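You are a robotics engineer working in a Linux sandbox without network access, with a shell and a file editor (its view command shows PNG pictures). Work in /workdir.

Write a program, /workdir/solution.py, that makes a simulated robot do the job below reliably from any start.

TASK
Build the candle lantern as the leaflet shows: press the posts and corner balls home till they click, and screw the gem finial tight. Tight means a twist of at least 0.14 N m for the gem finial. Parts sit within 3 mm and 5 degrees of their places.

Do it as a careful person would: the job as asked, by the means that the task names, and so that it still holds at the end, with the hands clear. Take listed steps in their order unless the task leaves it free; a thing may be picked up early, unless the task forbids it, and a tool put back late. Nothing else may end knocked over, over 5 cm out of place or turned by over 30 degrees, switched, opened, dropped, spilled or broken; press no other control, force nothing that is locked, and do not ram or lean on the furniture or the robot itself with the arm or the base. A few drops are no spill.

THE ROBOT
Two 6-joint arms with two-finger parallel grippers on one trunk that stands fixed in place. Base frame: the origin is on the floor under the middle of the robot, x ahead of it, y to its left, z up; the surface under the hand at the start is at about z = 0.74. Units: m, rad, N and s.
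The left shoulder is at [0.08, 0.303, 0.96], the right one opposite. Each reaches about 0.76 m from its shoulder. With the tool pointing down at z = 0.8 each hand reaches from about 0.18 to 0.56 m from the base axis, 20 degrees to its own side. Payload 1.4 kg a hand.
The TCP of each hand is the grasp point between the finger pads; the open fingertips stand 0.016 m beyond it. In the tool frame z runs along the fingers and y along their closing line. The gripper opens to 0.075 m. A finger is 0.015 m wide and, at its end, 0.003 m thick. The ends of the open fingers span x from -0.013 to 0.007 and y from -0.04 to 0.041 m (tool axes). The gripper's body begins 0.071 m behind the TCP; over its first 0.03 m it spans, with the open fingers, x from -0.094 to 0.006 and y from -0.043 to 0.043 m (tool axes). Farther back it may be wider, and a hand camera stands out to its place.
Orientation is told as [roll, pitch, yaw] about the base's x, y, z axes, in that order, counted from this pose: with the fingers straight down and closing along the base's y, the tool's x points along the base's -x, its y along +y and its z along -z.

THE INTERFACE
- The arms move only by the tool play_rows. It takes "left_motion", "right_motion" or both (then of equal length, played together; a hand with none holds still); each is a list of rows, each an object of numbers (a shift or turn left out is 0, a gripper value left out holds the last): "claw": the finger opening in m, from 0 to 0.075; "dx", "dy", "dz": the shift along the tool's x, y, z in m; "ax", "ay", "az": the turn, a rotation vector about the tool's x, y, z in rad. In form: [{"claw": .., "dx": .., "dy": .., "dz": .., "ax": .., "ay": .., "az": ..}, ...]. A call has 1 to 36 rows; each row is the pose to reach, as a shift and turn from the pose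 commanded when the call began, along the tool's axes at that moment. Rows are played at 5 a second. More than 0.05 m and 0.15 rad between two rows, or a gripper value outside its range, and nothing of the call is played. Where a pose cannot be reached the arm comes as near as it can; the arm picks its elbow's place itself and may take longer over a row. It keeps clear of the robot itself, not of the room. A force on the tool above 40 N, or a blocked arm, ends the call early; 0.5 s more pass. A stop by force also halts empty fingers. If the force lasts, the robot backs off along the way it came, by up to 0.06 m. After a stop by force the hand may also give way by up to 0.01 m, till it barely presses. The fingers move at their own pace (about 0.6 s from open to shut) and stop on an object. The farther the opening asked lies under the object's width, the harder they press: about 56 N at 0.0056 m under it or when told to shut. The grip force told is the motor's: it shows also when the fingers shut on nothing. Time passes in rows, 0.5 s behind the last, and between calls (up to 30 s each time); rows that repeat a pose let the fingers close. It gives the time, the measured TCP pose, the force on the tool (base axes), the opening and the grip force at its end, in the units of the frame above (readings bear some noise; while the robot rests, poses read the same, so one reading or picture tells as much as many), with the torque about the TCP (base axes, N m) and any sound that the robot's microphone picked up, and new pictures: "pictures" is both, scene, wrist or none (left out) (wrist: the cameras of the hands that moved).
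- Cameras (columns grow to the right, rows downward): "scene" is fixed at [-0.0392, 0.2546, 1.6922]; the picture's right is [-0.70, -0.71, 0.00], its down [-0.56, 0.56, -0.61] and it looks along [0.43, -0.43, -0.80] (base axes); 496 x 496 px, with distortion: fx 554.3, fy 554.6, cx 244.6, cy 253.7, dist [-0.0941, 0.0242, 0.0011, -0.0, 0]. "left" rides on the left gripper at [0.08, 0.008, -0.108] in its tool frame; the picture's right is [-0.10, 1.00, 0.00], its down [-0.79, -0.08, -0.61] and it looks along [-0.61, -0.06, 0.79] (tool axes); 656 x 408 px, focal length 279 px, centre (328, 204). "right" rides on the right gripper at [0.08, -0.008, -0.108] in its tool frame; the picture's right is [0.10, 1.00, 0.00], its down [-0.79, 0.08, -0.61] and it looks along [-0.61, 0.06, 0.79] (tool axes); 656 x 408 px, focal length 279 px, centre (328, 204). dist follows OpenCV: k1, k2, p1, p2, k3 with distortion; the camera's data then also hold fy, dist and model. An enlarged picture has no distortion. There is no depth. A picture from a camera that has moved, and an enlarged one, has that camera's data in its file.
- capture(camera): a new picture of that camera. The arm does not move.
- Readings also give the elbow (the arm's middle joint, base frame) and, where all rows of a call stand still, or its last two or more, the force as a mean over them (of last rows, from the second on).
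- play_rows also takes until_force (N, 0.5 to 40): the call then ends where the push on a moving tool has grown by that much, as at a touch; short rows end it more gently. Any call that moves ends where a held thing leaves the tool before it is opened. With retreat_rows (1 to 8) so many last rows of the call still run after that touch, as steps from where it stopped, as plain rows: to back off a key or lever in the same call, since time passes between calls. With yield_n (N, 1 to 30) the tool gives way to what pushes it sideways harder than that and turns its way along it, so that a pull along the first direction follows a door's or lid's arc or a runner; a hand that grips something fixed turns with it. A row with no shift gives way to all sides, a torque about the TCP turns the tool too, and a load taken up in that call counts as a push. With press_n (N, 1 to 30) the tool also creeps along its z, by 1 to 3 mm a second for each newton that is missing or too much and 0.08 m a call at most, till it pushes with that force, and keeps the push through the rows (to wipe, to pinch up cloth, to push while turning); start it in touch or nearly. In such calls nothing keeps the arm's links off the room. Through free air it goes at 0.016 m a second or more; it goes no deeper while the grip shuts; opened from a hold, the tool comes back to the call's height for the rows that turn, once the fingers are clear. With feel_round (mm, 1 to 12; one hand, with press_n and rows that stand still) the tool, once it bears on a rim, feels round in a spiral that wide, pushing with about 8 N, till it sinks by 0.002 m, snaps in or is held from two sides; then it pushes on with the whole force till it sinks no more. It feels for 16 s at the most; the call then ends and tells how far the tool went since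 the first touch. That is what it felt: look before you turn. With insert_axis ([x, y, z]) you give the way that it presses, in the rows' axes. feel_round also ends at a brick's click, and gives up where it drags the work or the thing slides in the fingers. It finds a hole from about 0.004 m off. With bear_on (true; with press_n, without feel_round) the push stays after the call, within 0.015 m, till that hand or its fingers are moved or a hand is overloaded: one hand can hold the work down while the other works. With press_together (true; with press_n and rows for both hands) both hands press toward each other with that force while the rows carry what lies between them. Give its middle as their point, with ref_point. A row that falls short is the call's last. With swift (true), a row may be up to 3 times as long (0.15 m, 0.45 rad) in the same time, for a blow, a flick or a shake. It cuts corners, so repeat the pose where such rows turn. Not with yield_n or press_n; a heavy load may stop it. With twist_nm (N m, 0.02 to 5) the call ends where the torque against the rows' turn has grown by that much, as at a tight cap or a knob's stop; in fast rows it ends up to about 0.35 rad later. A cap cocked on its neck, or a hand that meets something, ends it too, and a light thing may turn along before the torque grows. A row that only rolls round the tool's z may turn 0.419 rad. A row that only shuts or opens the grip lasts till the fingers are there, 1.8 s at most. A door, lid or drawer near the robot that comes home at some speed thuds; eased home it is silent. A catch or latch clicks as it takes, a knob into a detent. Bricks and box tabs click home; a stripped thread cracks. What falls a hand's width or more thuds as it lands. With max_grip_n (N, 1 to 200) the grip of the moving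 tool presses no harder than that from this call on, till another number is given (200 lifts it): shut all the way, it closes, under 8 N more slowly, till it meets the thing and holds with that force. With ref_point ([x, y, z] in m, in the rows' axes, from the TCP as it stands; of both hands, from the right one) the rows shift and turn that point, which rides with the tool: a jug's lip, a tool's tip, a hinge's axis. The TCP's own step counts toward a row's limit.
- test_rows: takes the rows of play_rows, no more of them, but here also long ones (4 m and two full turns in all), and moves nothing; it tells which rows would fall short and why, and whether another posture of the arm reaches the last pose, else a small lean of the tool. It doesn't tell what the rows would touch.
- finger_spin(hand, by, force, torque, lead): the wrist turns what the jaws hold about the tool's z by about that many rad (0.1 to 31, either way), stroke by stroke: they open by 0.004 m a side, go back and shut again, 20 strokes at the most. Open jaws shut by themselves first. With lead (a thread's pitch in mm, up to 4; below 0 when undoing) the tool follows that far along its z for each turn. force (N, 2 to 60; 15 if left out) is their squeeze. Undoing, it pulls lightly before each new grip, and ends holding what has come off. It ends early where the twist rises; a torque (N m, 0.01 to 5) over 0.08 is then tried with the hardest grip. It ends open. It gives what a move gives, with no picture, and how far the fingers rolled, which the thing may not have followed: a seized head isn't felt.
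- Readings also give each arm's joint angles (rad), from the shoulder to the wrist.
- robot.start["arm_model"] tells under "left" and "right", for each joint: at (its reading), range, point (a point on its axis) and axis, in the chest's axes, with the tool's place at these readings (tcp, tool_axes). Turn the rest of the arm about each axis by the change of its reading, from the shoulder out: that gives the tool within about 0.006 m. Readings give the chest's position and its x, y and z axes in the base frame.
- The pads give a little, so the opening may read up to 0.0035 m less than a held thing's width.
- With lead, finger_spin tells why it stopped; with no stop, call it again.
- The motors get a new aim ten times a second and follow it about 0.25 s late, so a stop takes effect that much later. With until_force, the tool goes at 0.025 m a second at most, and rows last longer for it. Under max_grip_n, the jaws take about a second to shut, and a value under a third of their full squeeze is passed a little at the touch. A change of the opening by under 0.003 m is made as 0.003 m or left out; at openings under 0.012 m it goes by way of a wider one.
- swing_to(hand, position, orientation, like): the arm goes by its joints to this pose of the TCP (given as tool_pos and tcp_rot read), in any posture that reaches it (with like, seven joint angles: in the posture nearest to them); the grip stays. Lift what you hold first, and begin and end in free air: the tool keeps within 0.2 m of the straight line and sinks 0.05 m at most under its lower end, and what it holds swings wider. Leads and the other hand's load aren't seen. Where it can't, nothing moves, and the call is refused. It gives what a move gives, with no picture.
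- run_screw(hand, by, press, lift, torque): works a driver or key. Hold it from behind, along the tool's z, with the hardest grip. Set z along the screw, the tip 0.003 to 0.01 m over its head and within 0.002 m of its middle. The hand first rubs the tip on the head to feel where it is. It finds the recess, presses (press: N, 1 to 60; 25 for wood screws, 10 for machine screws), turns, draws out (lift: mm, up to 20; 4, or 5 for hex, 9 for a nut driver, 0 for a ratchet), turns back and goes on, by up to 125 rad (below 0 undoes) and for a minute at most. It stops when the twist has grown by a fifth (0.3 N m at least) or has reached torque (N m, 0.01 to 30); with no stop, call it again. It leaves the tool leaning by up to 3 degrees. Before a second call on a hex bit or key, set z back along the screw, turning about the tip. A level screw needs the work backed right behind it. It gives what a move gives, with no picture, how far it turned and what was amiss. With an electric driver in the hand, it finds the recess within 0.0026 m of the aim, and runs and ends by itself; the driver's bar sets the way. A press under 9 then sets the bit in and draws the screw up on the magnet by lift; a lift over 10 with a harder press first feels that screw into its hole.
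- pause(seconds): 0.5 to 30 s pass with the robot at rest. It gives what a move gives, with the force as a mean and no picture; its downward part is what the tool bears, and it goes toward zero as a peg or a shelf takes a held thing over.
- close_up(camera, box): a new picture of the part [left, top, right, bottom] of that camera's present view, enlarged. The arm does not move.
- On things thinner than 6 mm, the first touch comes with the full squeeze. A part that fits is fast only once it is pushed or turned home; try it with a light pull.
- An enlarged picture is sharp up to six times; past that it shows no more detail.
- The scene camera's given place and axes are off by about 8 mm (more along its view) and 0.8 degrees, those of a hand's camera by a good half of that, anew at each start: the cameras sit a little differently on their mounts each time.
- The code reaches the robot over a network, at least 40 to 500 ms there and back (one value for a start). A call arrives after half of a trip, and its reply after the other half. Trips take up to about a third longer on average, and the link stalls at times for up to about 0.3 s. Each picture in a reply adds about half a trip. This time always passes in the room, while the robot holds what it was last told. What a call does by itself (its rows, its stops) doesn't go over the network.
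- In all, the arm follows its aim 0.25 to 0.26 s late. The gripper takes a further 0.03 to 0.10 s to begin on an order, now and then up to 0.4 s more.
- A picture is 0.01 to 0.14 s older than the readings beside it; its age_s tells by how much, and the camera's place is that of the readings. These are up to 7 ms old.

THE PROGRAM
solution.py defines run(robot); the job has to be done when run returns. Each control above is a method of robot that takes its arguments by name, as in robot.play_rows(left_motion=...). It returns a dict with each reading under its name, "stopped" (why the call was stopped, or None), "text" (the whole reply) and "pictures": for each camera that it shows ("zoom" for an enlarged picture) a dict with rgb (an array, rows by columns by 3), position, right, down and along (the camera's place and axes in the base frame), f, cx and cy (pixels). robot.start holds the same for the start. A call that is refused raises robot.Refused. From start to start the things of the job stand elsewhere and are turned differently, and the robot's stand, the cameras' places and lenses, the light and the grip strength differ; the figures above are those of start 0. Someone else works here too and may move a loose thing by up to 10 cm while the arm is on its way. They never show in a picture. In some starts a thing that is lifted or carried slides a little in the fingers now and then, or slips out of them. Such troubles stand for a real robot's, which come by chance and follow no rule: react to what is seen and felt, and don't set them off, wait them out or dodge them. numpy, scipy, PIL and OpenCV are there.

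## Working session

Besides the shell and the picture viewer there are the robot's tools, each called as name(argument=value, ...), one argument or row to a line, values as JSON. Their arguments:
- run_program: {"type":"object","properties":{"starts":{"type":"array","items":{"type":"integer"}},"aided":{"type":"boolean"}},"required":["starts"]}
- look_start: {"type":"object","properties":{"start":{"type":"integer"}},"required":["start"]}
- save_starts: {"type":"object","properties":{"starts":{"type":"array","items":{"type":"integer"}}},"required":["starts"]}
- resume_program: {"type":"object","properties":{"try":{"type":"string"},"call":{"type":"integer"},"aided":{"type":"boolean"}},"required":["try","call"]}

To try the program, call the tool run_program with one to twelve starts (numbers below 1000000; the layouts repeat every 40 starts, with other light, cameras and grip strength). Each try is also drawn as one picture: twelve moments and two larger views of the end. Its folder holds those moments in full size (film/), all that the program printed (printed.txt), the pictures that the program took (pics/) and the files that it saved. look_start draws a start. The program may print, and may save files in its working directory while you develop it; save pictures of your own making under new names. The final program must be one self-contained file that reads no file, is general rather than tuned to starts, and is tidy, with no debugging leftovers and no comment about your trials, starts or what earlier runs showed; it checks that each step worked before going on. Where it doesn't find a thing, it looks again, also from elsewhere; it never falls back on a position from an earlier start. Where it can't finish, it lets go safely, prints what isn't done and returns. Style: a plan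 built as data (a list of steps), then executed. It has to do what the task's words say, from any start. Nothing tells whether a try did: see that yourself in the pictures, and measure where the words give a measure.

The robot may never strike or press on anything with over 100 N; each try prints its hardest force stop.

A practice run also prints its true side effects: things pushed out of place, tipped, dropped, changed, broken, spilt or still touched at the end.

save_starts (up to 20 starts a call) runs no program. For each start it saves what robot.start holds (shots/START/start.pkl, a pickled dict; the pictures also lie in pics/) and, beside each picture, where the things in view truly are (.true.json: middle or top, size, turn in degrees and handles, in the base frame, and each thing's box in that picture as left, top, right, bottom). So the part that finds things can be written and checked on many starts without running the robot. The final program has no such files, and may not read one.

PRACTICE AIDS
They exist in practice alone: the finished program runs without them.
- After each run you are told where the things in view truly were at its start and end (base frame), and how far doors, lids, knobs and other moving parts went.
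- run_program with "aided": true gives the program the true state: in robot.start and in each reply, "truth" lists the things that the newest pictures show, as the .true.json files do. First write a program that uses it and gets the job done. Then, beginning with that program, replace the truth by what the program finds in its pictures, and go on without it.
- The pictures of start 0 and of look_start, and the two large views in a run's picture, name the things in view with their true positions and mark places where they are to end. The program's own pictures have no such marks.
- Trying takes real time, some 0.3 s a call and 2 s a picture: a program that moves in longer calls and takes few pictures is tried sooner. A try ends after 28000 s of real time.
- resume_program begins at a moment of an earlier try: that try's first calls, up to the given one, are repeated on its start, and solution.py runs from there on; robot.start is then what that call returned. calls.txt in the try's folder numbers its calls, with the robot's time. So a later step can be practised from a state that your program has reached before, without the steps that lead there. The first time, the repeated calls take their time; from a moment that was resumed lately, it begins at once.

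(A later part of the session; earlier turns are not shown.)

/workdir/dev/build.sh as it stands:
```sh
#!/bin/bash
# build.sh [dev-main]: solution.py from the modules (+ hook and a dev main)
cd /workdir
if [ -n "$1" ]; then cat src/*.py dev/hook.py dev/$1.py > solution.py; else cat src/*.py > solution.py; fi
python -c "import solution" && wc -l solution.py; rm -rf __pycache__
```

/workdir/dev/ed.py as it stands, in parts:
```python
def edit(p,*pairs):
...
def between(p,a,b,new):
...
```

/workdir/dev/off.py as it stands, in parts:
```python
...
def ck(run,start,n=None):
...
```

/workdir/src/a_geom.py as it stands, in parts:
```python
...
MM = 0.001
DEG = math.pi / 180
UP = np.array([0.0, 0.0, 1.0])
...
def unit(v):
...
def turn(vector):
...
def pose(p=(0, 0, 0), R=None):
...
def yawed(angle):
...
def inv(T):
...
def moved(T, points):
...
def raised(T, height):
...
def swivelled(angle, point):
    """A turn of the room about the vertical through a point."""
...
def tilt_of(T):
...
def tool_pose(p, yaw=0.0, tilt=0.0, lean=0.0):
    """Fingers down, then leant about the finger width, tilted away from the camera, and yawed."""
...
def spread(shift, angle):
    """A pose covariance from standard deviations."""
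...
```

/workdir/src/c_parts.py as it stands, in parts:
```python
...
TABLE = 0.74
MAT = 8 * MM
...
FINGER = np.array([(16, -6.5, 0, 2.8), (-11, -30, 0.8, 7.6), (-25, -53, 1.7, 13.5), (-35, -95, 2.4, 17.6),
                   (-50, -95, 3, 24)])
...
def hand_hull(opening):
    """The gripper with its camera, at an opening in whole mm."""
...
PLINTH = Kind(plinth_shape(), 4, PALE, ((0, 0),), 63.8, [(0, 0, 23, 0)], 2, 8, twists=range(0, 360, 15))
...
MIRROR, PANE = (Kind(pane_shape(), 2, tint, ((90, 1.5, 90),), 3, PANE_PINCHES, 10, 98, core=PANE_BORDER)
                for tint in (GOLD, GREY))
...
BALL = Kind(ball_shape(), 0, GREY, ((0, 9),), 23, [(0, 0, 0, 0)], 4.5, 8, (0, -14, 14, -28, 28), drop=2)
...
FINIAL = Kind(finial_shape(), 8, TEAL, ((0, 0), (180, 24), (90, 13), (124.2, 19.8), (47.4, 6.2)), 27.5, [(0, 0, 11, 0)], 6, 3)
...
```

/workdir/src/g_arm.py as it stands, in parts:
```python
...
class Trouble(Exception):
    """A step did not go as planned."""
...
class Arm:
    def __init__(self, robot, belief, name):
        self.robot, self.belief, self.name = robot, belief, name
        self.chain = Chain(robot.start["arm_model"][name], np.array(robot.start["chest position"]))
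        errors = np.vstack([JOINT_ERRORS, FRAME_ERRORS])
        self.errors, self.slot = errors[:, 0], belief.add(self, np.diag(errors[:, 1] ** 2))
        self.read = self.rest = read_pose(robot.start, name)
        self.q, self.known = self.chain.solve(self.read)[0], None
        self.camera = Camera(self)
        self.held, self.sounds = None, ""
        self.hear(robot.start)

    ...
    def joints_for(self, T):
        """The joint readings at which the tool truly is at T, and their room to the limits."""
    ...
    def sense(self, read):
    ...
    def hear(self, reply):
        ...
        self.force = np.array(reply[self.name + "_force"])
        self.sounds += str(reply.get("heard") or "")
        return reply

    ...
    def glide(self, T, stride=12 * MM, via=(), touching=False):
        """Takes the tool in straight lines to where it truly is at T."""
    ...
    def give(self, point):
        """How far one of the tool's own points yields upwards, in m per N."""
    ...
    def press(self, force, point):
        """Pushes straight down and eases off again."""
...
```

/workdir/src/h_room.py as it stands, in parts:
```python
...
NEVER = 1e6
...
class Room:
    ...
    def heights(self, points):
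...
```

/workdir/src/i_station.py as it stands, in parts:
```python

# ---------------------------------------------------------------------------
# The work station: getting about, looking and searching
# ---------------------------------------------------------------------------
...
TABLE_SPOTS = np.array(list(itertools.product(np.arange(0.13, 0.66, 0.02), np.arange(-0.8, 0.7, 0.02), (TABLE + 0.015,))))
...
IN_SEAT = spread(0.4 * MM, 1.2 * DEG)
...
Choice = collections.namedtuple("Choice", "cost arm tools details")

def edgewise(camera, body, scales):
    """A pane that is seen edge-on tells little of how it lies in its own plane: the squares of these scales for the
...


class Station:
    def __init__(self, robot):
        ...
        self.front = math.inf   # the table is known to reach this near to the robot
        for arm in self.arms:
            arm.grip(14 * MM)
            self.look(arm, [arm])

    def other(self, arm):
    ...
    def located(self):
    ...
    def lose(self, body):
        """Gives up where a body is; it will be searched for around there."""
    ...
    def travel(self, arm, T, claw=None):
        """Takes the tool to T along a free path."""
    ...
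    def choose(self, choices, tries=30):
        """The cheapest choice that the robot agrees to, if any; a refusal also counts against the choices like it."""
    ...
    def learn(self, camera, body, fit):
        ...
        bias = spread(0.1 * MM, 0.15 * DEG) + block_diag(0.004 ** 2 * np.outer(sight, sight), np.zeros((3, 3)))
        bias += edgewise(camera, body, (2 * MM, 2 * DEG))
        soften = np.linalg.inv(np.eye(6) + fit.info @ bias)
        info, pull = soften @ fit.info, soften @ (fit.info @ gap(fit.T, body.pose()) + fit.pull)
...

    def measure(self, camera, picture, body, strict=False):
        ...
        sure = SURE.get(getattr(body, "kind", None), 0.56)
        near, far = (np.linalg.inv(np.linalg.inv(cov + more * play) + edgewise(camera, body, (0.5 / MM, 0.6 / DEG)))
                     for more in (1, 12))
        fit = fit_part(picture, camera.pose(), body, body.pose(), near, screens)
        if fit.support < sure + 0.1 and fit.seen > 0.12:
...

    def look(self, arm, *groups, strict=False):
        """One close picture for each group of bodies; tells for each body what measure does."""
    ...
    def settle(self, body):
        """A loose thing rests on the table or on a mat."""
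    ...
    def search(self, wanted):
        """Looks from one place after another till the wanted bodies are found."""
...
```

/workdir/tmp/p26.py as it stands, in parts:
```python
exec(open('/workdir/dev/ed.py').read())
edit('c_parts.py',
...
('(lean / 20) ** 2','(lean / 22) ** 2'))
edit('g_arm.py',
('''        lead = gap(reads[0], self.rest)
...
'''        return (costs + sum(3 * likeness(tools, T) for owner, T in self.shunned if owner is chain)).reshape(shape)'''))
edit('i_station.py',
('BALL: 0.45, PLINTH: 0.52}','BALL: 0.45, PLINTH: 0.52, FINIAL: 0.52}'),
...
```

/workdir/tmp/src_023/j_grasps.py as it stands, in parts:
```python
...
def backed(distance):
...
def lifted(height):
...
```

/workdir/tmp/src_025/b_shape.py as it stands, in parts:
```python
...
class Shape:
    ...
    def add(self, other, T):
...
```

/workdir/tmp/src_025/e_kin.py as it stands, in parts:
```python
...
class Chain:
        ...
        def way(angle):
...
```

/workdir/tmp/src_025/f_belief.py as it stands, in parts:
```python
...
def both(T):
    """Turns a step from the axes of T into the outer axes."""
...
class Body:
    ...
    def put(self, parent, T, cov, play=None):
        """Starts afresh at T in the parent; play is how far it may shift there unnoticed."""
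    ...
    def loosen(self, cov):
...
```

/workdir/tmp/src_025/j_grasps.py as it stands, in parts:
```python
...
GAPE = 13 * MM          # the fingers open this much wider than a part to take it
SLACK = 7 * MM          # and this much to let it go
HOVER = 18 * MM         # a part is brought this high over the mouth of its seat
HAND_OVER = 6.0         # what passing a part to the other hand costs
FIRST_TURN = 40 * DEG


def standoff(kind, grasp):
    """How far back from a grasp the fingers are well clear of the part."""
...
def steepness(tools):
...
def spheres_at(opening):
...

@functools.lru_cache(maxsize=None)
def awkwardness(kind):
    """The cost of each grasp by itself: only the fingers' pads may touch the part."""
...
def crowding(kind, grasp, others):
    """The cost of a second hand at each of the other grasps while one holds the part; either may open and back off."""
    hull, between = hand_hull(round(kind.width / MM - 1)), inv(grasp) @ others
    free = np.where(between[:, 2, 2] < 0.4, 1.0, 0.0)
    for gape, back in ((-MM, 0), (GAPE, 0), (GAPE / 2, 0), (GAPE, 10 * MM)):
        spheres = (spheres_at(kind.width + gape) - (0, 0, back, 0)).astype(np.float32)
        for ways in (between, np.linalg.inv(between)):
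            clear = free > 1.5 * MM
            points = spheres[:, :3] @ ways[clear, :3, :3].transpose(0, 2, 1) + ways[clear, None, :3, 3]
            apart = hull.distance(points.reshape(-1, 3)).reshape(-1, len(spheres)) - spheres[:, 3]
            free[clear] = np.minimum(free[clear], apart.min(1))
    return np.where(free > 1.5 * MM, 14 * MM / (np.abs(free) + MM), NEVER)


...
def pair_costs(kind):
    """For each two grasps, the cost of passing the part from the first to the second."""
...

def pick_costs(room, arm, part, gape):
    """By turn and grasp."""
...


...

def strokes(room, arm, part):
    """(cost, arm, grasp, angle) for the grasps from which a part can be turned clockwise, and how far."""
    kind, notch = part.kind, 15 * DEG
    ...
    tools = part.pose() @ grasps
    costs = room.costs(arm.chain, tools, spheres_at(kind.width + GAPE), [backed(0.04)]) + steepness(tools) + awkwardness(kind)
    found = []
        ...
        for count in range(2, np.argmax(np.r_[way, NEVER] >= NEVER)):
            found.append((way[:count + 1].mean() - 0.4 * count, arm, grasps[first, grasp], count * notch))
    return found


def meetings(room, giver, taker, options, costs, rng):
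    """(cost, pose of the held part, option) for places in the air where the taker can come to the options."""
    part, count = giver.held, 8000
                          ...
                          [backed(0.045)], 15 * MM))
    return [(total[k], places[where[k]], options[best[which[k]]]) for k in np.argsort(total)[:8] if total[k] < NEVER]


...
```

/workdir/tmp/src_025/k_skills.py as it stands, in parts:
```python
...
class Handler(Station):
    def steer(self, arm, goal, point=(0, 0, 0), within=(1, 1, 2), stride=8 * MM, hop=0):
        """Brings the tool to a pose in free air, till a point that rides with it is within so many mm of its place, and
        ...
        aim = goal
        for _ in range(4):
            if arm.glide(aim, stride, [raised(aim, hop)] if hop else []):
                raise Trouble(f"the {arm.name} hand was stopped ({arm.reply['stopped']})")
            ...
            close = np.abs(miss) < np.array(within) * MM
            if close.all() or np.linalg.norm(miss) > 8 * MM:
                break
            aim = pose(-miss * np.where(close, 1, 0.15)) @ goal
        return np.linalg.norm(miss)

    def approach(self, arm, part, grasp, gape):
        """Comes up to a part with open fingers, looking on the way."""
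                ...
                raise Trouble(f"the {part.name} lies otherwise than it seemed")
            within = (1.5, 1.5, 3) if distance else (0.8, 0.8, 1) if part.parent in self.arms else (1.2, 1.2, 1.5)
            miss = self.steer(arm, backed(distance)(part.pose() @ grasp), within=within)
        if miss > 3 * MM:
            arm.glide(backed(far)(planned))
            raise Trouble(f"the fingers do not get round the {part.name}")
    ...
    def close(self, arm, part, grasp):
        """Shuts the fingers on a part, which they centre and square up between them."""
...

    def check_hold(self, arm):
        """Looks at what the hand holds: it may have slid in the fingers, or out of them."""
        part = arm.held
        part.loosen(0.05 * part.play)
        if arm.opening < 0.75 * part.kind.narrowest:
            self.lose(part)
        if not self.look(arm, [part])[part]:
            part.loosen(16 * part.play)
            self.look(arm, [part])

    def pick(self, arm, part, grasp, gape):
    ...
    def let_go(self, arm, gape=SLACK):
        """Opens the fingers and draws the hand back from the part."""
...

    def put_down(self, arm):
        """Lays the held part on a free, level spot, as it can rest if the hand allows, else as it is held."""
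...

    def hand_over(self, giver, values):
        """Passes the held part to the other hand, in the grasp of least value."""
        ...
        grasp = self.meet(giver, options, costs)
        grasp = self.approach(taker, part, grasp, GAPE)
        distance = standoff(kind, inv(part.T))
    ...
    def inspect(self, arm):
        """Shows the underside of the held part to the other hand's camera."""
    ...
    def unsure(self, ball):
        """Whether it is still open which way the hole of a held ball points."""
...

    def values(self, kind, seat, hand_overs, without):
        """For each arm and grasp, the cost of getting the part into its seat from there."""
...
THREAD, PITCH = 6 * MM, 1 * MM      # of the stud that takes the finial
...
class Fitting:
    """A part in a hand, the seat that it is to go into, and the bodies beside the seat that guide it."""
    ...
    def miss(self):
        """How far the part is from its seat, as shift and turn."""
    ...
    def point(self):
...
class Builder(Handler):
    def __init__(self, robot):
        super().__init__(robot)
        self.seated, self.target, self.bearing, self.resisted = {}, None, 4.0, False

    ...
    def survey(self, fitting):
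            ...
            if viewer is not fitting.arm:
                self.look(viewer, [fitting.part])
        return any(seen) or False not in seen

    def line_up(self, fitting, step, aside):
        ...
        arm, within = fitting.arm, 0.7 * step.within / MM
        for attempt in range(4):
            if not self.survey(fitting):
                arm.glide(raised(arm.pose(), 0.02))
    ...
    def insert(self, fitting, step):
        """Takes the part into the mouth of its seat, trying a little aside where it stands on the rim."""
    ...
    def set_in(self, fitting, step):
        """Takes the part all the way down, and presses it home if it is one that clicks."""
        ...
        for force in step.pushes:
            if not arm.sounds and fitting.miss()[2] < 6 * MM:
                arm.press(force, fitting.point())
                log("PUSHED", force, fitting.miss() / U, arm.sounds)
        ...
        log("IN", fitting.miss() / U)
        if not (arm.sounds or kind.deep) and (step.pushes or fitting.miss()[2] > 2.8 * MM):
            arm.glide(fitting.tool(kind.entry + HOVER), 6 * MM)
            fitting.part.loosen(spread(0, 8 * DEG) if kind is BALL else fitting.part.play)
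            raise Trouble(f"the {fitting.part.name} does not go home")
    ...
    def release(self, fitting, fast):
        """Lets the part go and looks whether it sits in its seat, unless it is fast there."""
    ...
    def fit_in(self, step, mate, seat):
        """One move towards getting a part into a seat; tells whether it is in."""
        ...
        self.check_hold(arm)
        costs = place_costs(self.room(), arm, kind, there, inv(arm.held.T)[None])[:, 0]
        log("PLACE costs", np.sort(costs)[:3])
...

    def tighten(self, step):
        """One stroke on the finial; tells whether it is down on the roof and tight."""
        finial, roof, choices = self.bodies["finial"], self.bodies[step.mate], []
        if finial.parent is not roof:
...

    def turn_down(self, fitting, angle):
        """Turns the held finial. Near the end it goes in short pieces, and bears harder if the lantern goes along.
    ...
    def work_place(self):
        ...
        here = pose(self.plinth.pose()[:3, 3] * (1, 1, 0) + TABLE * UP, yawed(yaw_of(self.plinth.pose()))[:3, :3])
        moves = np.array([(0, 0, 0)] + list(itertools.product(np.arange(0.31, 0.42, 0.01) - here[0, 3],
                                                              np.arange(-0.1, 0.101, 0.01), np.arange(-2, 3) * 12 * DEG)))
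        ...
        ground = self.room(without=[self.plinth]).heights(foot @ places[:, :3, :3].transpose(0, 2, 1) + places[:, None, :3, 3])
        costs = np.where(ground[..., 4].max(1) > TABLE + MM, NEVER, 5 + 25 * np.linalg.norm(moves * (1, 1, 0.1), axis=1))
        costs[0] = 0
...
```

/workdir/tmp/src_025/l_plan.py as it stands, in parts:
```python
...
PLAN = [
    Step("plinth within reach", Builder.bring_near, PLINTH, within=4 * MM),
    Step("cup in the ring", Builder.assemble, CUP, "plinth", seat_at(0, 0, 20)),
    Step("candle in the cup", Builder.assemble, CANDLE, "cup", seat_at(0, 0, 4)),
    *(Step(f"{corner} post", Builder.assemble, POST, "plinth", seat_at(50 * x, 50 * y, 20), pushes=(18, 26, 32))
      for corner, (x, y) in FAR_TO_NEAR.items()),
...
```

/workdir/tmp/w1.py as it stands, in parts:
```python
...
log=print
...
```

```bash
cd /workdir; cat > tmp/p26b.py <<'E'
exec(open('/workdir/dev/ed.py').read())
between('i_station.py','def edgewise(','class Station:','''def edgewise(camera, body, shift, angle):
    """A pane that is seen edge-on tells little of how it lies in its own plane: a spread of this much in that plane.
    For all else, none."""
    T = body.pose()
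    flat = getattr(body, "kind", None) in (MIRROR, PANE) and abs(unit(T[:3, 3] - camera.pose()[:3, 3]) @ T[:3, 1]) < 0.25
    return flat * both(T) @ spread(shift * (X + Z), angle * Y) @ both(T).T


''')
edit('i_station.py',
('''        bias += edgewise(camera, body, (2 * MM, 2 * DEG))
        soften = np.linalg.inv(np.eye(6) + fit.info @ bias)''','''        soften = np.linalg.inv(np.eye(6) + fit.info @ (bias + edgewise(camera, body, 2 * MM, 2 * DEG)))'''),
('''        near, far = (np.linalg.inv(np.linalg.inv(cov + more * play) + edgewise(camera, body, (0.5 / MM, 0.6 / DEG)))
                     for more in (1, 12))
''','''        stiffness = edgewise(camera, body, 0.4 / MM, 0.6 / DEG)
        near, far = (np.linalg.inv(np.linalg.inv(cov + more * play) + stiffness) for more in (1, 12))
'''))
edit('j_grasps.py',
('''HAND_OVER = 6.0         # what passing a part to the other hand costs
''','''HAND_OVER = 6.0         # what passing a part to the other hand costs
REGRASP = 4.0           # what standing it on the table to take it anew costs
'''),
('''@functools.lru_cache(maxsize=None)
def awkwardness(kind):''','''def jaws(kind, gape):
    """Spheres for the hand, both while it holds a part and when it is opened by the gape."""
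    shut = spheres_at(kind.width - MM)
    return np.vstack([spheres_at(kind.width + gape), shut[shut[:, 2] > 0]])


@functools.lru_cache(maxsize=None)
def awkwardness(kind):'''),
('''    hull, between = hand_hull(round(kind.width / MM - 1)), inv(grasp) @ others
    free = np.where(between[:, 2, 2] < 0.4, 1.0, 0.0)
''','''    hull, facing = hand_hull(round(kind.width / MM - 1)), inv(grasp) @ others
    free = np.where(facing[:, 2, 2] < 0.4, 1.0, 0.0)
'''),
('''        for ways in (between, np.linalg.inv(between)):
            clear = free > 1.5 * MM
''','''        for ways in (facing, np.linalg.inv(facing)):
            clear = free > MM
'''),
('np.where(free > 1.5 * MM, 14 * MM / (np.abs(free) + MM), NEVER)','np.where(free > MM, 14 * MM / (np.abs(free) + 0.5 * MM), NEVER)'))
between('j_grasps.py','def pick_costs(','def strokes(','''def pick_costs(room, arm, kind, place, gape=GAPE):
    """By turn and grasp, in a room without the part."""
    tools = place @ kind.turns[:, None] @ kind.grasps
    blind = room.blind((backed(0.03)(tools) @ arm.camera.T)[..., :3, 3], tools[..., :3, 3])
    costs = room.costs(arm.chain, tools, jaws(kind, gape), [backed(0.05), lifted(0.035)])
    return costs + steepness(tools) + awkwardness(kind) + 4 * blind


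def place_costs(room, arm, kind, seats, grasps):
    """By seat and grasp; the finial must also be turned a little at once, to take the thread."""
    tools = raised(seats, kind.drop)[:, None] @ grasps
    lifts = [lifted(kind.entry + HOVER), backed(0.035)]
    if kind is FINIAL:
        lifts.append(lambda T: swivelled(-FIRST_TURN, seats[0, :3, 3]) @ T)
    return room.costs(arm.chain, tools, jaws(kind, SLACK), lifts) + steepness(tools)


def stands(room, arms, front, kind, attitude):
    """A few poses on level, free ground, within easy reach, for a part that is turned like attitude."""
    T = pose(R=attitude[:3, :3]) @ pose(-kind.middle)
    points = moved(T, kind.corners)
    radius = np.linalg.norm(points[:, :2], axis=1).max()
    disc = np.array([turn(UP * 2.4 * k) @ X * radius * math.sqrt(k / 80) for k in range(81)])
    spots = TABLE_SPOTS[TABLE_SPOTS[:, 0] > max(front + radius + 0.03, 0.24)] * (1, 1, 0)
    ground = room.heights(spots[:, None] + disc)
    spots[:, 2] = ground[:, 0, 0] - points[:, 2].min()
    level = (ground[..., 4].max(1) - ground[..., 0].min(1) < MM) & (ground[:, 0, 0] < TABLE + MAT + MM)
    costs = sum(((np.linalg.norm((spots - arm.chain.base)[:, :2], axis=1) - 0.32) / 0.12) ** 2 for arm in arms)
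    costs, found = costs + 30 * (ground[..., -1].max(1) - ground[:, 0, 0]) + NEVER * ~level, []
    while len(found) < 4 and costs.min() < NEVER:
        found.append(pose(spots[costs.argmin()]) @ T)
        costs += NEVER * (np.linalg.norm(spots - spots[costs.argmin()], axis=1) < 0.07)
    return found


def pokes(room, arm, top):
    """Choices for pressing down on a point with the tips of the empty fingers."""
    ways = itertools.product(np.arange(24) * 15 * DEG, np.arange(-3, 4) * 10 * DEG)
    tools = np.array([tool_pose(top, yaw, tilt) @ pose(-FINGERTIP) for yaw, tilt in ways])
    costs = room.costs(arm.chain, raised(tools, 5 * MM), spheres_at(TIPS), [lifted(0.03)]) + 3 * steepness(tools)
    return [Choice(cost, arm, [raised(T, 0.03), T], None) for cost, T in zip(costs, tools)]


''')
edit('j_grasps.py',
('FIRST_TURN = 40 * DEG\n','FIRST_TURN = 40 * DEG\nTIPS = 6 * MM           # the opening at which the fingertips press on a part\nFINGERTIP = np.array([-0.5, 0, 15.7]) * MM\n'),
('"""(cost, arm, grasp, angle) for the grasps from which a part can be turned clockwise, and how far."""','"""Choices of a grasp from which a part can be turned clockwise, and of how far."""'),
('room.costs(arm.chain, tools, spheres_at(kind.width + GAPE), [backed(0.04)])','room.costs(arm.chain, tools, jaws(kind, GAPE), [backed(0.04)])'),
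('''            found.append((way[:count + 1].mean() - 0.4 * count, arm, grasps[first, grasp], count * notch))''',
'''            poses = np.roll(tools[:, grasp], -first, axis=0)[:count + 1]
            found.append(Choice(way[:count + 1].mean() - 0.4 * count, arm, poses, (grasps[first, grasp], count * notch)))'''),
('"""(cost, pose of the held part, option) for places in the air where the taker can come to the options."""','"""Choices of a place in the air where the taker can come to one of the options."""'),
('return [(total[k], places[where[k]], options[best[which[k]]]) for k in np.argsort(total)[:8] if total[k] < NEVER]',
 'return [Choice(cost, giver, [places[at] @ inv(part.T)], options[best[k]]) for cost, at, k in zip(total, where, which)]'))

edit('k_skills.py',
('''        for _ in range(4):
            if arm.glide(aim''','''        for attempt in range(4):
            if arm.glide(aim'''),
('np.linalg.norm(miss) > 8 * MM:','np.linalg.norm(miss) > (8 if attempt else 13) * MM:'),
('        return np.linalg.norm(miss)\n','        return miss\n'),
('within = (1.5, 1.5, 3) if distance','within = (1.5, 1.5, 7) if distance'),
('        if miss > 3 * MM:\n','        if np.linalg.norm(miss) > 5 * MM or miss @ planned[:3, 2] > max(2.5 * MM, FINGER[0, 0] * MM - part.kind.pad[2] - 4 * MM):\n'),
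('''    def check_hold(self, arm):
        """Looks at what the hand holds: it may have slid in the fingers, or out of them."""
        part = arm.held
''','''    def check_hold(self, arm, viewer=None):
        """Looks at what the hand holds: it may have slid in the fingers, or out of them."""
        part, viewer = arm.held, viewer or arm
'''),
('''        if not self.look(arm, [part])[part]:
            part.loosen(16 * part.play)
            self.look(arm, [part])
''','''        seen = self.look(viewer, [part])[part]
        if not seen and (viewer is arm or seen is not None):
            part.loosen(16 * part.play)
            self.look(viewer, [part])
'''))
between('k_skills.py','    def put_down(','    def hand_over(','''    def ways_down(self, arm, places):
        """Choices for setting the held part down at one of the (pose, further cost) pairs, turned in any way."""
        room, part, choices = self.room(), arm.held, []
        for place, further in places:
            turned = np.array([swivelled(k * 15 * DEG, moved(place, part.kind.middle)) @ place for k in range(24)])
            costs = place_costs(room, arm, part.kind, turned, inv(part.T)[None])[:, 0] + further
            choices += [Choice(cost, arm, [raised(T, 0.03) @ inv(part.T), T @ inv(part.T)], T) for cost, T in zip(costs, turned)]
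        return choices

    def put_down(self, arm, choices=None):
        """Sets the held part on free ground: unless told where, as it rests best if the hand allows, else as it is held."""
        part, kind = arm.held, arm.held.kind
        choices = choices or self.ways_down(arm, [
            (place, further) for attitude, further in ((kind.rests[0], 0), (part.pose(), 20))
            for place in stands(self.room(), [arm], self.front, kind, attitude)])
        choice = self.choose(choices)
        if not choice:
            raise Trouble(f"there is no place to put the {part.name} down")
        self.travel(arm, choice.tools[0])
        self.check_hold(arm)
        self.steer(arm, raised(choice.details, 0.012) @ inv(part.T), part.T[:3, 3], (4, 4, 4))
        arm.glide(raised(choice.details, -2.5 * MM) @ inv(part.T), 4 * MM, touching=True)
        there = part.pose()
        self.let_go(arm)
        part.put(self.belief, pose(np.r_[there[:2, 3], choice.details[2, 3]], choice.details[:3, :3]),
                 spread(3 * MM, 4 * DEG), spread(2.5 * MM, 3 * DEG))
        return self.look(arm, [part])[part] or self.lose(part)

    def meet(self, giver, options, costs):
        """Brings the held part to where the other hand can come to one of the options, and tells which."""
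        choice = self.choose(meetings(self.room(), giver, self.other(giver), options, costs, self.rng), 10)
        if not choice:
            raise Trouble(f"the hands cannot meet at the {giver.held.name}")
        self.travel(giver, choice.tools[0])
        self.check_hold(giver)
        return choice.details

    def offers(self, giver, values):
        """The grasps in which the other hand could take the held part, and the cost of going on in that way."""
        part, kind = giver.held, giver.held.kind
        square = yawed(0 if kind.spins else math.atan2(*part.T[1, :2]))
        options = (inv(square) @ kind.turns[:, None] @ kind.grasps).reshape(-1, 4, 4)
        costs = np.tile(values + awkwardness(kind) + HAND_OVER, len(kind.turns))
        usable = costs < NEVER
        costs[usable] += crowding(kind, inv(part.T), options[usable])
        return options, costs

''')
between('k_skills.py','    def hand_over(','        grasp = self.approach(taker','''    def hand_over(self, giver, options, costs):
        """Passes the held part to the other hand."""
        taker, part, kind = self.other(giver), giver.held, giver.held.kind
        grasp = self.meet(giver, options, costs)
''')
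between('k_skills.py','    def values(','# ---------------------------------------------------------------------------\n# Putting','''    def routes(self, kind, seat, without, roundabout=True):
        """For each arm and grasp, the cost of getting a part into its seat from there; roundabout, also by way of the
        table or the other hand. Gives also the places on the table, each with the cost of going on from there."""
        room, places = self.room(without=without), []
        own = values = {arm: place_costs(room, arm, kind, seat @ kind.turns, kind.grasps).min(0) for arm in self.arms}
        if roundabout:
            for place in stands(room, self.arms, self.front, kind, np.eye(4)) if kind.stands else ():
                places.append((place, REGRASP + min((pick_costs(room, arm, kind, place) + own[arm]).min() for arm in self.arms)))
            own = values = {arm: np.min([own[arm]] + [place_costs(room, arm, kind, place @ kind.turns, kind.grasps).min(0) + further
                                                      for place, further in places], axis=0) for arm in self.arms}
            for _ in range(2):
                values = {arm: np.minimum(own[arm], (pair_costs(kind) + values[self.other(arm)]).min(1)) for arm in self.arms}
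        return values, places

    def fetch(self, parts, seat):
        """Picks up the one of the parts that is easiest to bring into the seat."""
        kind = parts[0].kind
        for part in parts:
            self.settle(part)
        for roundabout, gapes, most in ((False, [GAPE], REGRASP + 6), (True, [GAPE], 30), (True, [GAPE, SLACK], NEVER)):
            values, choices = self.routes(kind, seat, parts, roundabout)[0], []
            for part, gape in itertools.product(parts, gapes):
                room, T = self.room(without=[part]), part.pose()
                for arm in self.arms:
                    costs = pick_costs(room, arm, kind, T, gape) + np.minimum(values[arm], 60) + 3 * (gape < GAPE)
                    for k, g in zip(*np.unravel_index(np.argsort(costs, axis=None)[:150], costs.shape)):
                        grasp = kind.turns[k] @ kind.grasps[g]
                        choices.append(Choice(costs[k, g], arm, [backed(standoff(kind, grasp))(T @ grasp), T @ grasp], (part, grasp, gape)))
            choice = self.choose([choice for choice in choices if choice.cost < most])
            if choice:
                log("FETCH", choice.details[0].name, choice.arm.name, "cost %.1f" % choice.cost, "tilt %.0f" % (math.acos(-choice.tools[1][2, 2]) / DEG), choice.details[1][:3, 3] / MM)
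                return self.pick(choice.arm, *choice.details)
        raise Trouble(f"no hand can take the {parts[0].name}")

    def regrasp(self, arm, seat, direct):
        """Passes the held part on, or stands it on the table, if that costs less than going to the seat as it is held."""
        values, places = self.routes(arm.held.kind, seat, ())
        options, costs = self.offers(arm, values[self.other(arm)])
        ways = self.ways_down(arm, places)
        down = min([way.cost for way in ways], default=NEVER)
        log("REGRASP direct %.1f down %.1f over %.1f" % (direct, down, costs.min()), arm.held.T[:3, 2])
        if direct <= min(down, costs.min(), NEVER - 1):
            return False
        if costs.min() < min(down, NEVER):
            self.hand_over(arm, options, costs)
        else:
            self.put_down(arm, ways if down < NEVER else None)
        return True


''')
edit('k_skills.py',
('''        self.seated, self.target, self.bearing, self.resisted = {}, None, 4.0, False''',
 '''        self.seated, self.clicked, self.target, self.bearing, self.resisted = {}, set(), None, 4.0, False'''),
('''                self.look(viewer, [fitting.part])
        return any''','''                self.check_hold(fitting.arm, viewer)
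        return any'''),
('''            if not arm.sounds and fitting.miss()[2] < 6 * MM:
''','''            if not arm.sounds and fitting.miss()[2] < 6 * MM and force * arm.give(fitting.point()) < 0.06:
'''),
('''        if not (arm.sounds or kind.deep) and (step.pushes or fitting.miss()[2] > 2.8 * MM):
            arm.glide(fitting.tool(kind.entry + HOVER), 6 * MM)
''','''        if not (arm.sounds or kind.deep) and fitting.miss()[2] > (4.8 if step.pushes else 2.8) * MM:
'''))
between('k_skills.py','        costs = place_costs(self.room(), arm, kind, there, inv','    def tighten(','''        costs = place_costs(self.room(), arm, kind, there @ kind.turns, inv(arm.held.T)[None])[:, 0]
        log("PLACE costs", np.sort(costs)[:3])
        if costs.min() > REGRASP + 3 and self.regrasp(arm, there, costs.min()):
            return False
        if kind is BALL and self.unsure(arm.held):
            self.inspect(arm)
            log("INSPECT", arm.held.T[:3, 2])
            return False
        guides = [body for body in self.located() if body.parent is mate and body.kind is step.guide
                  and np.linalg.norm((body.T - seat)[:2, 3]) < 0.08]
        fittings = [Fitting(arm, mate, seat @ T, guides) for T in kind.turns]
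        choice = self.choose([Choice(cost, arm, [fitting.tool(kind.entry + HOVER), fitting.tool(0)], fitting)
                              for cost, fitting in zip(costs, fittings)])
        if not choice:
            self.regrasp(arm, there, NEVER)
            raise Trouble(f"the {fittings[0].part.name} cannot be brought to its seat as it was held")
        fitting = choice.details
        self.travel(arm, choice.tools[0])
        arm.sounds = ""
        try:
            self.insert(fitting, step)
            self.set_in(fitting, step)
        except (Trouble, self.robot.Refused):
            if arm.held and not arm.sounds:
                arm.glide(raised(arm.pose(), np.clip(kind.entry + HOVER - fitting.miss()[2], 5 * MM, 0.13)), 6 * MM)
                raise
        if step.pushes and arm.sounds:
            self.clicked.add(fitting.part)
        self.release(fitting, fitting.part in self.clicked)
        self.seated[step.name] = fitting.part
        return True

    def press_home(self, step):
        """Presses with the fingertips on a part that sits in its seat, till it clicks."""
        part = self.seated[step.name]
        top = UP * part.kind.corners[:, 2].max()
        choice = self.choose([choice for arm in self.arms for choice in pokes(self.room(), arm, moved(part.pose(), top))])
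        if not choice:
            raise Trouble(f"no hand can press on the {part.name}")
        arm, tool = choice.arm, pose(R=choice.tools[1][:3, :3]) @ pose(-FINGERTIP)
        self.travel(arm, choice.tools[0], TIPS)
        for height in (16 * MM, 5 * MM):
            if self.look(arm, [part.parent], [part])[part] is False:
                del self.seated[step.name]
                self.lose(part)
            self.steer(arm, pose(moved(part.pose(), top) + UP * height) @ tool, FINGERTIP, (0.8, 0.8, 4), 5 * MM, 9 * MM)
        arm.sounds = ""
        arm.glide(pose(moved(part.pose(), top) - UP * 3 * MM) @ tool, 4 * MM, touching=True)
        for force in step.pushes[1:]:
            if not arm.sounds:
                arm.press(force, FINGERTIP)
                log("POKED", force, (moved(arm.pose(), FINGERTIP) - moved(part.pose(), top)) / MM, arm.sounds)
        arm.glide(raised(arm.pose(), 0.03), 6 * MM)
        if not arm.sounds:
            del self.seated[step.name]
            raise Trouble(f"the {part.name} does not click")
        self.clicked.add(part)

    def assemble(self, step):
        """One move towards having a part in its seat, and clicked home if it is one that clicks."""
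        if step.name not in self.seated:
            self.fit_in(step, self.bodies[step.mate], step.seat)
        elif step.pushes:
            self.press_home(step)
        return step.name in self.seated and (not step.pushes or self.seated[step.name] in self.clicked)

''')
between('k_skills.py','''        for arm in self.arms:
            choices += strokes''','    def turn_down(','''        room = self.room(without=[finial])
        choice = self.choose([choice for arm in self.arms for choice in strokes(room, arm, finial)])
        if not choice:
            raise Trouble("no hand can turn the finial")
        grasp, angle = choice.details
        self.close(choice.arm, finial, self.approach(choice.arm, finial, grasp, GAPE))
        fitting = Fitting(choice.arm, roof, step.seat)
        tight = self.turn_down(fitting, angle)
        fitting.seat = raised(step.seat, np.clip(fitting.miss()[2], 0, THREAD)) @ yawed(fitting.miss()[5])
        self.release(fitting, True)
        return tight

''')
edit('k_skills.py',('finial, roof, choices = self.bodies["finial"], self.bodies[step.mate], []','finial, roof = self.bodies["finial"], self.bodies[step.mate]'),
('''        costs = np.where(ground[..., 4].max(1) > TABLE + MM, NEVER, 5''','''        overhang = self.front - (foot @ places[:, 0, :3].T + places[:, 0, 3]).min(0)
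        costs = np.where((ground[..., 4].max(1) > TABLE + MM) | (overhang > 0), NEVER, 5'''),
('np.arange(0.31, 0.42, 0.01)','np.arange(0.31, 0.46, 0.01)'))
E
python tmp/p26b.py && dev/build.sh m2; cat tmp/w1.py | head -20
```

```text
2449 solution.py
exec(open('/workdir/dev/off.py').read())
log=print
for st in(5,):
  L=open('/workdir/runs/024_start%d/log.txt'%st).read()
  for step in PLAN[7:11]+PLAN[3:4]+PLAN[12:13]:
    n=int(re.search(r'\[(\d+) [^\n]*CHECKPOINT '+step.name,L)[1]);S=ck(24,st,n)
    mate=S.bodies[step.mate];there=mate.pose()@step.seat;k=step.kind
    part=[b for b in S.located() if b.kind is k and b not in S.seated.values()][0]
    best=min(((c.min(),i,np.unravel_index(c.argmin(),c.shape)) for i,arm in enumerate(S.arms) for c in[place_costs(S.room(without=[part]),arm,k,there,k.grasps)+awkwardness(k)]))
    arm=S.arms[best[1]];part.put(arm,inv(k.grasps[best[2][1]]),IN_SEAT);arm.held=part
    f=Fitting(arm,mate,step.seat@k.turns[best[2][0]]);arm.sense(arm.chain.tool(arm.joints_for(f.tool(k.entry+HOVER))[0]));arm.opening=k.width
    v=S.other(arm);v.reaches=lambda T:True
    def travel(a,T,c):
        e=(T@a.camera.T)[:3,3]-part.pose()[:3,3];print('   ',step.name,a.name,'tool',T[:3,3],'z',T[:3,2],'eye',e,'facing %.2f'%abs(unit(e)@part.pose()[:3,1]))
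    S.travel=travel;t=time.time();S.watch(f);print('   %.1fs'%(time.time()-t))
```

```bash
cd /workdir; grep -ho "'heard': [^}]*" runs/02[2-5]_start*/log.txt | sort | uniq -c; cat > tmp/p26c.py <<'E'
exec(open('/workdir/dev/ed.py').read())
edit('k_skills.py',
('''            if arm.held and not arm.sounds:
                arm.glide(raised(arm.pose(), np.clip(kind.entry + HOVER - fitting.miss()[2], 5 * MM, 0.13)), 6 * MM)
                raise
        if step.pushes and arm.sounds:
''','''            if not (arm.held and arm.clicked):
                arm.glide(raised(arm.pose(), max(0, choice.tools[0][2, 3] - arm.pose()[2, 3])), 6 * MM)
                raise
        if arm.clicked:
'''),
('''        arm.sounds = ""
        try:''','''        arm.clicked = False
        try:'''),
('''        arm.sounds = ""
        arm.glide(pose(moved''','''        arm.clicked = False
        arm.glide(pose(moved'''),
('''            if not arm.sounds:
                arm.press(force, FINGERTIP)''','''            if not arm.clicked:
                arm.press(force, FINGERTIP)'''),
('''        if not arm.sounds:
            del''','''        if not arm.clicked:
            del'''),
('if not arm.sounds and fitting','if not arm.clicked and fitting'),
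('if not (arm.sounds or kind.deep)','if not (arm.clicked or kind.deep)'),
('''for k in range(24)])
            costs = place_costs(room, arm, part.kind, turned''','''for k in range(count)])
            costs = place_costs(room, arm, part.kind, turned'''),
('''        for place, further in places:
            turned''','''        count = 1 if part.kind is PLINTH else 24
        for place, further in places:
            turned'''),
('if kind.stands else ():','if kind.stands and kind is not PLINTH else ():'))
s=open('src/k_skills.py').read().replace('arm.sounds','arm.clicked');open('src/k_skills.py','w').write(s)
edit('g_arm.py',('self.held, self.sounds = None, ""','self.held, self.clicked = None, False'),
('self.sounds += str(reply.get("heard") or "")','self.clicked |= bool(re.search("snap|click", str(reply.get("heard"))))'))
E
python tmp/p26c.py; cat > dev/dry.py <<'E'
# dry run of the grasp planning on a checkpoint
exec(open('/workdir/dev/off.py').read())
def log(*a):print('    ',*a)
Arm.reaches=lambda s,p:True
def _travel(S,arm,T,claw=None):arm.sense(arm.chain.tool(arm.joints_for(T)[0]))
Station.travel=_travel
def take(S,arm,part,grasp,gape=0):
    if part.parent in S.arms:part.parent.held=None
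    S.travel(arm,raised(part.pose()@grasp,.04));part.put(arm,inv(grasp),IN_SEAT,IN_SEAT);arm.held=part;arm.opening=part.kind.width
Handler.pick=take;Handler.check_hold=lambda *a:None
def _ho(S,giver,options,costs):
    g=S.meet(giver,options,costs);part=giver.held;rel=part.T@g
    print('     hand-over: hole in taker',inv(g)[:3,2],'rel z',rel[:3,2],'rel y',rel[:3,1],'at',part.pose()[:3,3]);take(S,S.other(giver),part,g)
Handler.hand_over=_ho
def _pd(S,arm,choices=None):
    part=arm.held;kind=part.kind
    choices=choices or S.ways_down(arm,[(p,f) for a,f in((kind.rests[0],0),(part.pose(),20)) for p in stands(S.room(),[arm],S.front,kind,a)])
    c=S.choose(choices);print('     put down at',c.details[:3,3],'tilt %.0f'%(tilt_of(c.details)/DEG),'cost %.1f'%c.cost);arm.held=None;part.put(S.belief,c.details,IN_SEAT)
Handler.put_down=_pd
def dry(S,part,there):
    t=time.process_time();kind=part.kind
    S.__dict__.setdefault('front',S.rack.T[0,3]-.19);S.shunned=[]
    for k in range(7):
        arm=next((a for a in S.arms if a.held),None)
        try:
            if not arm:S.fetch([part],there);continue
            c=place_costs(S.room(),arm,kind,there@kind.turns,inv(part.T)[None])[:,0]
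            if not(c.min()>REGRASP+3 and S.regrasp(arm,there,c.min())):
                print('     PLACE',arm.name,'%.1f'%c.min(),'%.1fs'%(time.process_time()-t));arm.held=None;return True
        except Trouble as e:print('     TROUBLE',e);break
    for a in S.arms:a.held=None
E
cat > tmp/n2.py <<'E'
exec(open('/workdir/dev/dry.py').read())
t=time.time();pc=pair_costs(BALL);print('pairs',(pc<NEVER).sum(),(pc.min(1)<NEVER).sum(),(awkwardness(BALL)<NEVER).sum(),np.sort(pc,axis=None)[[0,100,500]],time.time()-t)
for s,name,stepn in((4,'ball 4',15),(19,'ball 4',14),(6,'ball 3',14),(14,'candle',2)):
    S=ck(25,s);part=S.bodies[name];step=PLAN[stepn];print(s,name,part.pose()[:3,3],part.pose()[:3,2],'plinth',S.plinth.pose()[:3,3])
    dry(S,part,S.bodies[step.mate].pose()@step.seat)
E
python tmp/n2.py
```

```text
     78 'heard': 'snap'
      4 'heard': 'thud'
      1 'heard': 'thud, thud'
      1 'heard': 'thud, thud, thud'
      1 'heard': 'thud, thud, thud, thud'
pairs 1602 118 150 [ 9.94 11.23 12.72] 7.30902361869812
4 ball 4 [ 0.26 -0.56  0.75] [ 0.46  0.38 -0.8 ] plinth [ 0.39 -0.24  0.74]
     FETCH ball 4 right cost 18.1 tilt 12 [-5.63 -3.25 -9.69]
     REGRASP direct 1000017.5 down 1000023.1 over 17.3 [0.41 0.   0.91]
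     hand-over: hole in taker [ 0.  0. -1.] rel z [-0.41  0.   -0.91] rel y [-0.91  0.    0.41] at [ 0.33 -0.12  1.04]
     REGRASP direct 1000000.0 down 6.3 over 28.3 [ 0.  0. -1.]
     put down at [ 0.29 -0.1   0.75] tilt 0 cost 6.3
     FETCH ball 4 right cost 1.6 tilt 0 [-2.   0.  11.5]
     PLACE right 0.7 4.9s
19 ball 4 [ 0.2  -0.59  0.75] [0.01 0.07 1.  ] plinth [ 0.39 -0.19  0.74]
     FETCH ball 4 right cost 1.7 tilt 4 [ 0.   2.  11.5]
     PLACE right 0.7 0.4s
6 ball 3 [ 0.32 -0.64  0.75] [-0.18  0.08 -0.98] plinth [ 0.38 -0.21  0.74]
     FETCH ball 3 right cost 19.0 tilt 1 [  3.76  -2.17 -10.83]
     REGRASP direct 1000020.3 down 1000027.3 over 18.4 [0.21 0.   0.98]
     hand-over: hole in taker [-0.21  0.   -0.98] rel z [-0.2  -0.21 -0.96] rel y [ 0.98 -0.   -0.21] at [ 0.35 -0.03  1.08]
     REGRASP direct 1000000.1 down 8.0 over 28.8 [-0.21  0.   -0.98]
     put down at [0.33 0.   0.76] tilt 0 cost 8.0
     FETCH ball 3 right cost 3.0 tilt 0 [-0.52 -1.93 11.5 ]
     PLACE right 2.1 4.6s
14 candle [ 0.33 -0.07  0.76] [-0.99 -0.09  0.08] plinth [0.37 0.17 0.74]
     FETCH candle left cost 6.5 tilt 25 [-7.06  0.   34.77]
     PLACE left 5.1 0.3s
```

```bash
cd /workdir; ls runs/025_start9/*.pkl; cat > tmp/n3.py <<'E'
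exec(open('/workdir/dev/dry.py').read())
S=ck(25,4);print([b.name for b in S.located()][:0])
for p,R in(((0.159,-0.444,0.74),1),((0.17,-0.47,0.74),1),((0.3,-0.6,0.74),3),((0.3,-0.6,0.74),2),((0.3,-0.6,0.74),4)):
    S=ck(25,4);part=S.bodies['finial'];part.put(S.belief,pose(p)@yawed(.3)@FINIAL.rests[R],IN_SEAT);print(p,R)
    S.bodies['roof'].put(S.bodies['frame'],PLAN[-3].seat,IN_SEAT)
    dry(S,part,S.bodies['roof'].pose()@PLAN[-2].seat)
E
python tmp/n3.py
```

```text
runs/025_start9/ck0004.pkl
[]
(0.159, -0.444, 0.74) 1
     FETCH finial right cost 22.4 tilt 12 [-0.09 -0.09  0.8 ]
     REGRASP direct 1000020.3 down 1000025.7 over 16.2 [-0.21  0.    0.98]
     hand-over: hole in taker [ 0.  0. -1.] rel z [ 0.21  0.   -0.98] rel y [ 0.98 -0.    0.21] at [ 0.31 -0.05  1.07]
     REGRASP direct 1000000.0 down 6.1 over 23.1 [ 0.  0. -1.]
     put down at [ 0.29 -0.1   0.74] tilt 0 cost 6.1
     FETCH finial right cost 1.3 tilt 0 [-2.  0. 21.]
     PLACE right 0.7 2.0s
(0.17, -0.47, 0.74) 1
     FETCH finial right cost 16.9 tilt 12 [ 0.09 -0.09  0.8 ]
     REGRASP direct 1000020.3 down 1000025.7 over 16.2 [-0.21  0.    0.98]
     hand-over: hole in taker [ 0.  0. -1.] rel z [ 0.21  0.   -0.98] rel y [0.98 0.   0.21] at [ 0.31 -0.05  1.07]
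     REGRASP direct 1000000.0 down 6.1 over 23.1 [ 0.  0. -1.]
     put down at [ 0.29 -0.1   0.74] tilt 0 cost 6.1
     FETCH finial right cost 1.3 tilt 0 [-0. -2. 21.]
     PLACE right 0.7 1.7s
(0.3, -0.6, 0.74) 3
     FETCH finial right cost 15.7 tilt 20 [-7.5   0.    4.09]
     REGRASP direct 1000014.9 down 1000020.3 over 14.7 [0.59 0.   0.81]
     hand-over: hole in taker [-0.87  0.   -0.5 ] rel z [-0.29 -0.87 -0.4 ] rel y [ 0.81  0.   -0.59] at [0.41 0.08 1.08]
     PLACE left 3.4 1.1s
(0.3, -0.6, 0.74) 2
     FETCH finial right cost 5.5 tilt 18 [-10.13   0.    12.19]
     PLACE right 4.6 0.3s
(0.3, -0.6, 0.74) 4
     FETCH finial right cost 2.0 tilt 23 [-5.89  0.   19.32]
     PLACE right 0.9 0.3s
```

```bash
cd /workdir; dev/build.sh m2; cat dev/m2.py; cp -r src tmp/src_026
```

```text
2450 solution.py
RESUME=None;UPTO=99
def FIX(S):pass
def run(robot):
    spy=Spy(robot);S=None;troubles=[]
    global log
    log0=log
    def log(*a):
        log0(*a)
        if a[0]=='TROUBLE':troubles.append('%d %s'%(STATE['n'],str(a[3])[:48].replace('the ','')))
    try:
        if RESUME:
            S=restore(spy,RESUME if isinstance(RESUME,str) else RESUME(robot));FIX(S)
        else:
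            S=Builder(spy);S.done=0
        STATE['S']=S
        while S.done<min(UPTO,len(PLAN)):
            step=PLAN[S.done];checkpoint(S,step.name)
            carry_out(S,step);S.done+=1
        checkpoint(S,'end')
    except Trouble as e:print('STOP',step.name,e)
    except Exception:log(traceback.format_exc());print(traceback.format_exc()[-500:])
    try:report(S);withdraw(S)
    except Exception:log(traceback.format_exc());print(traceback.format_exc()[-300:])
    print('calls',STATE['n'],'done',S.done,'; '.join(troubles)[:400])
```

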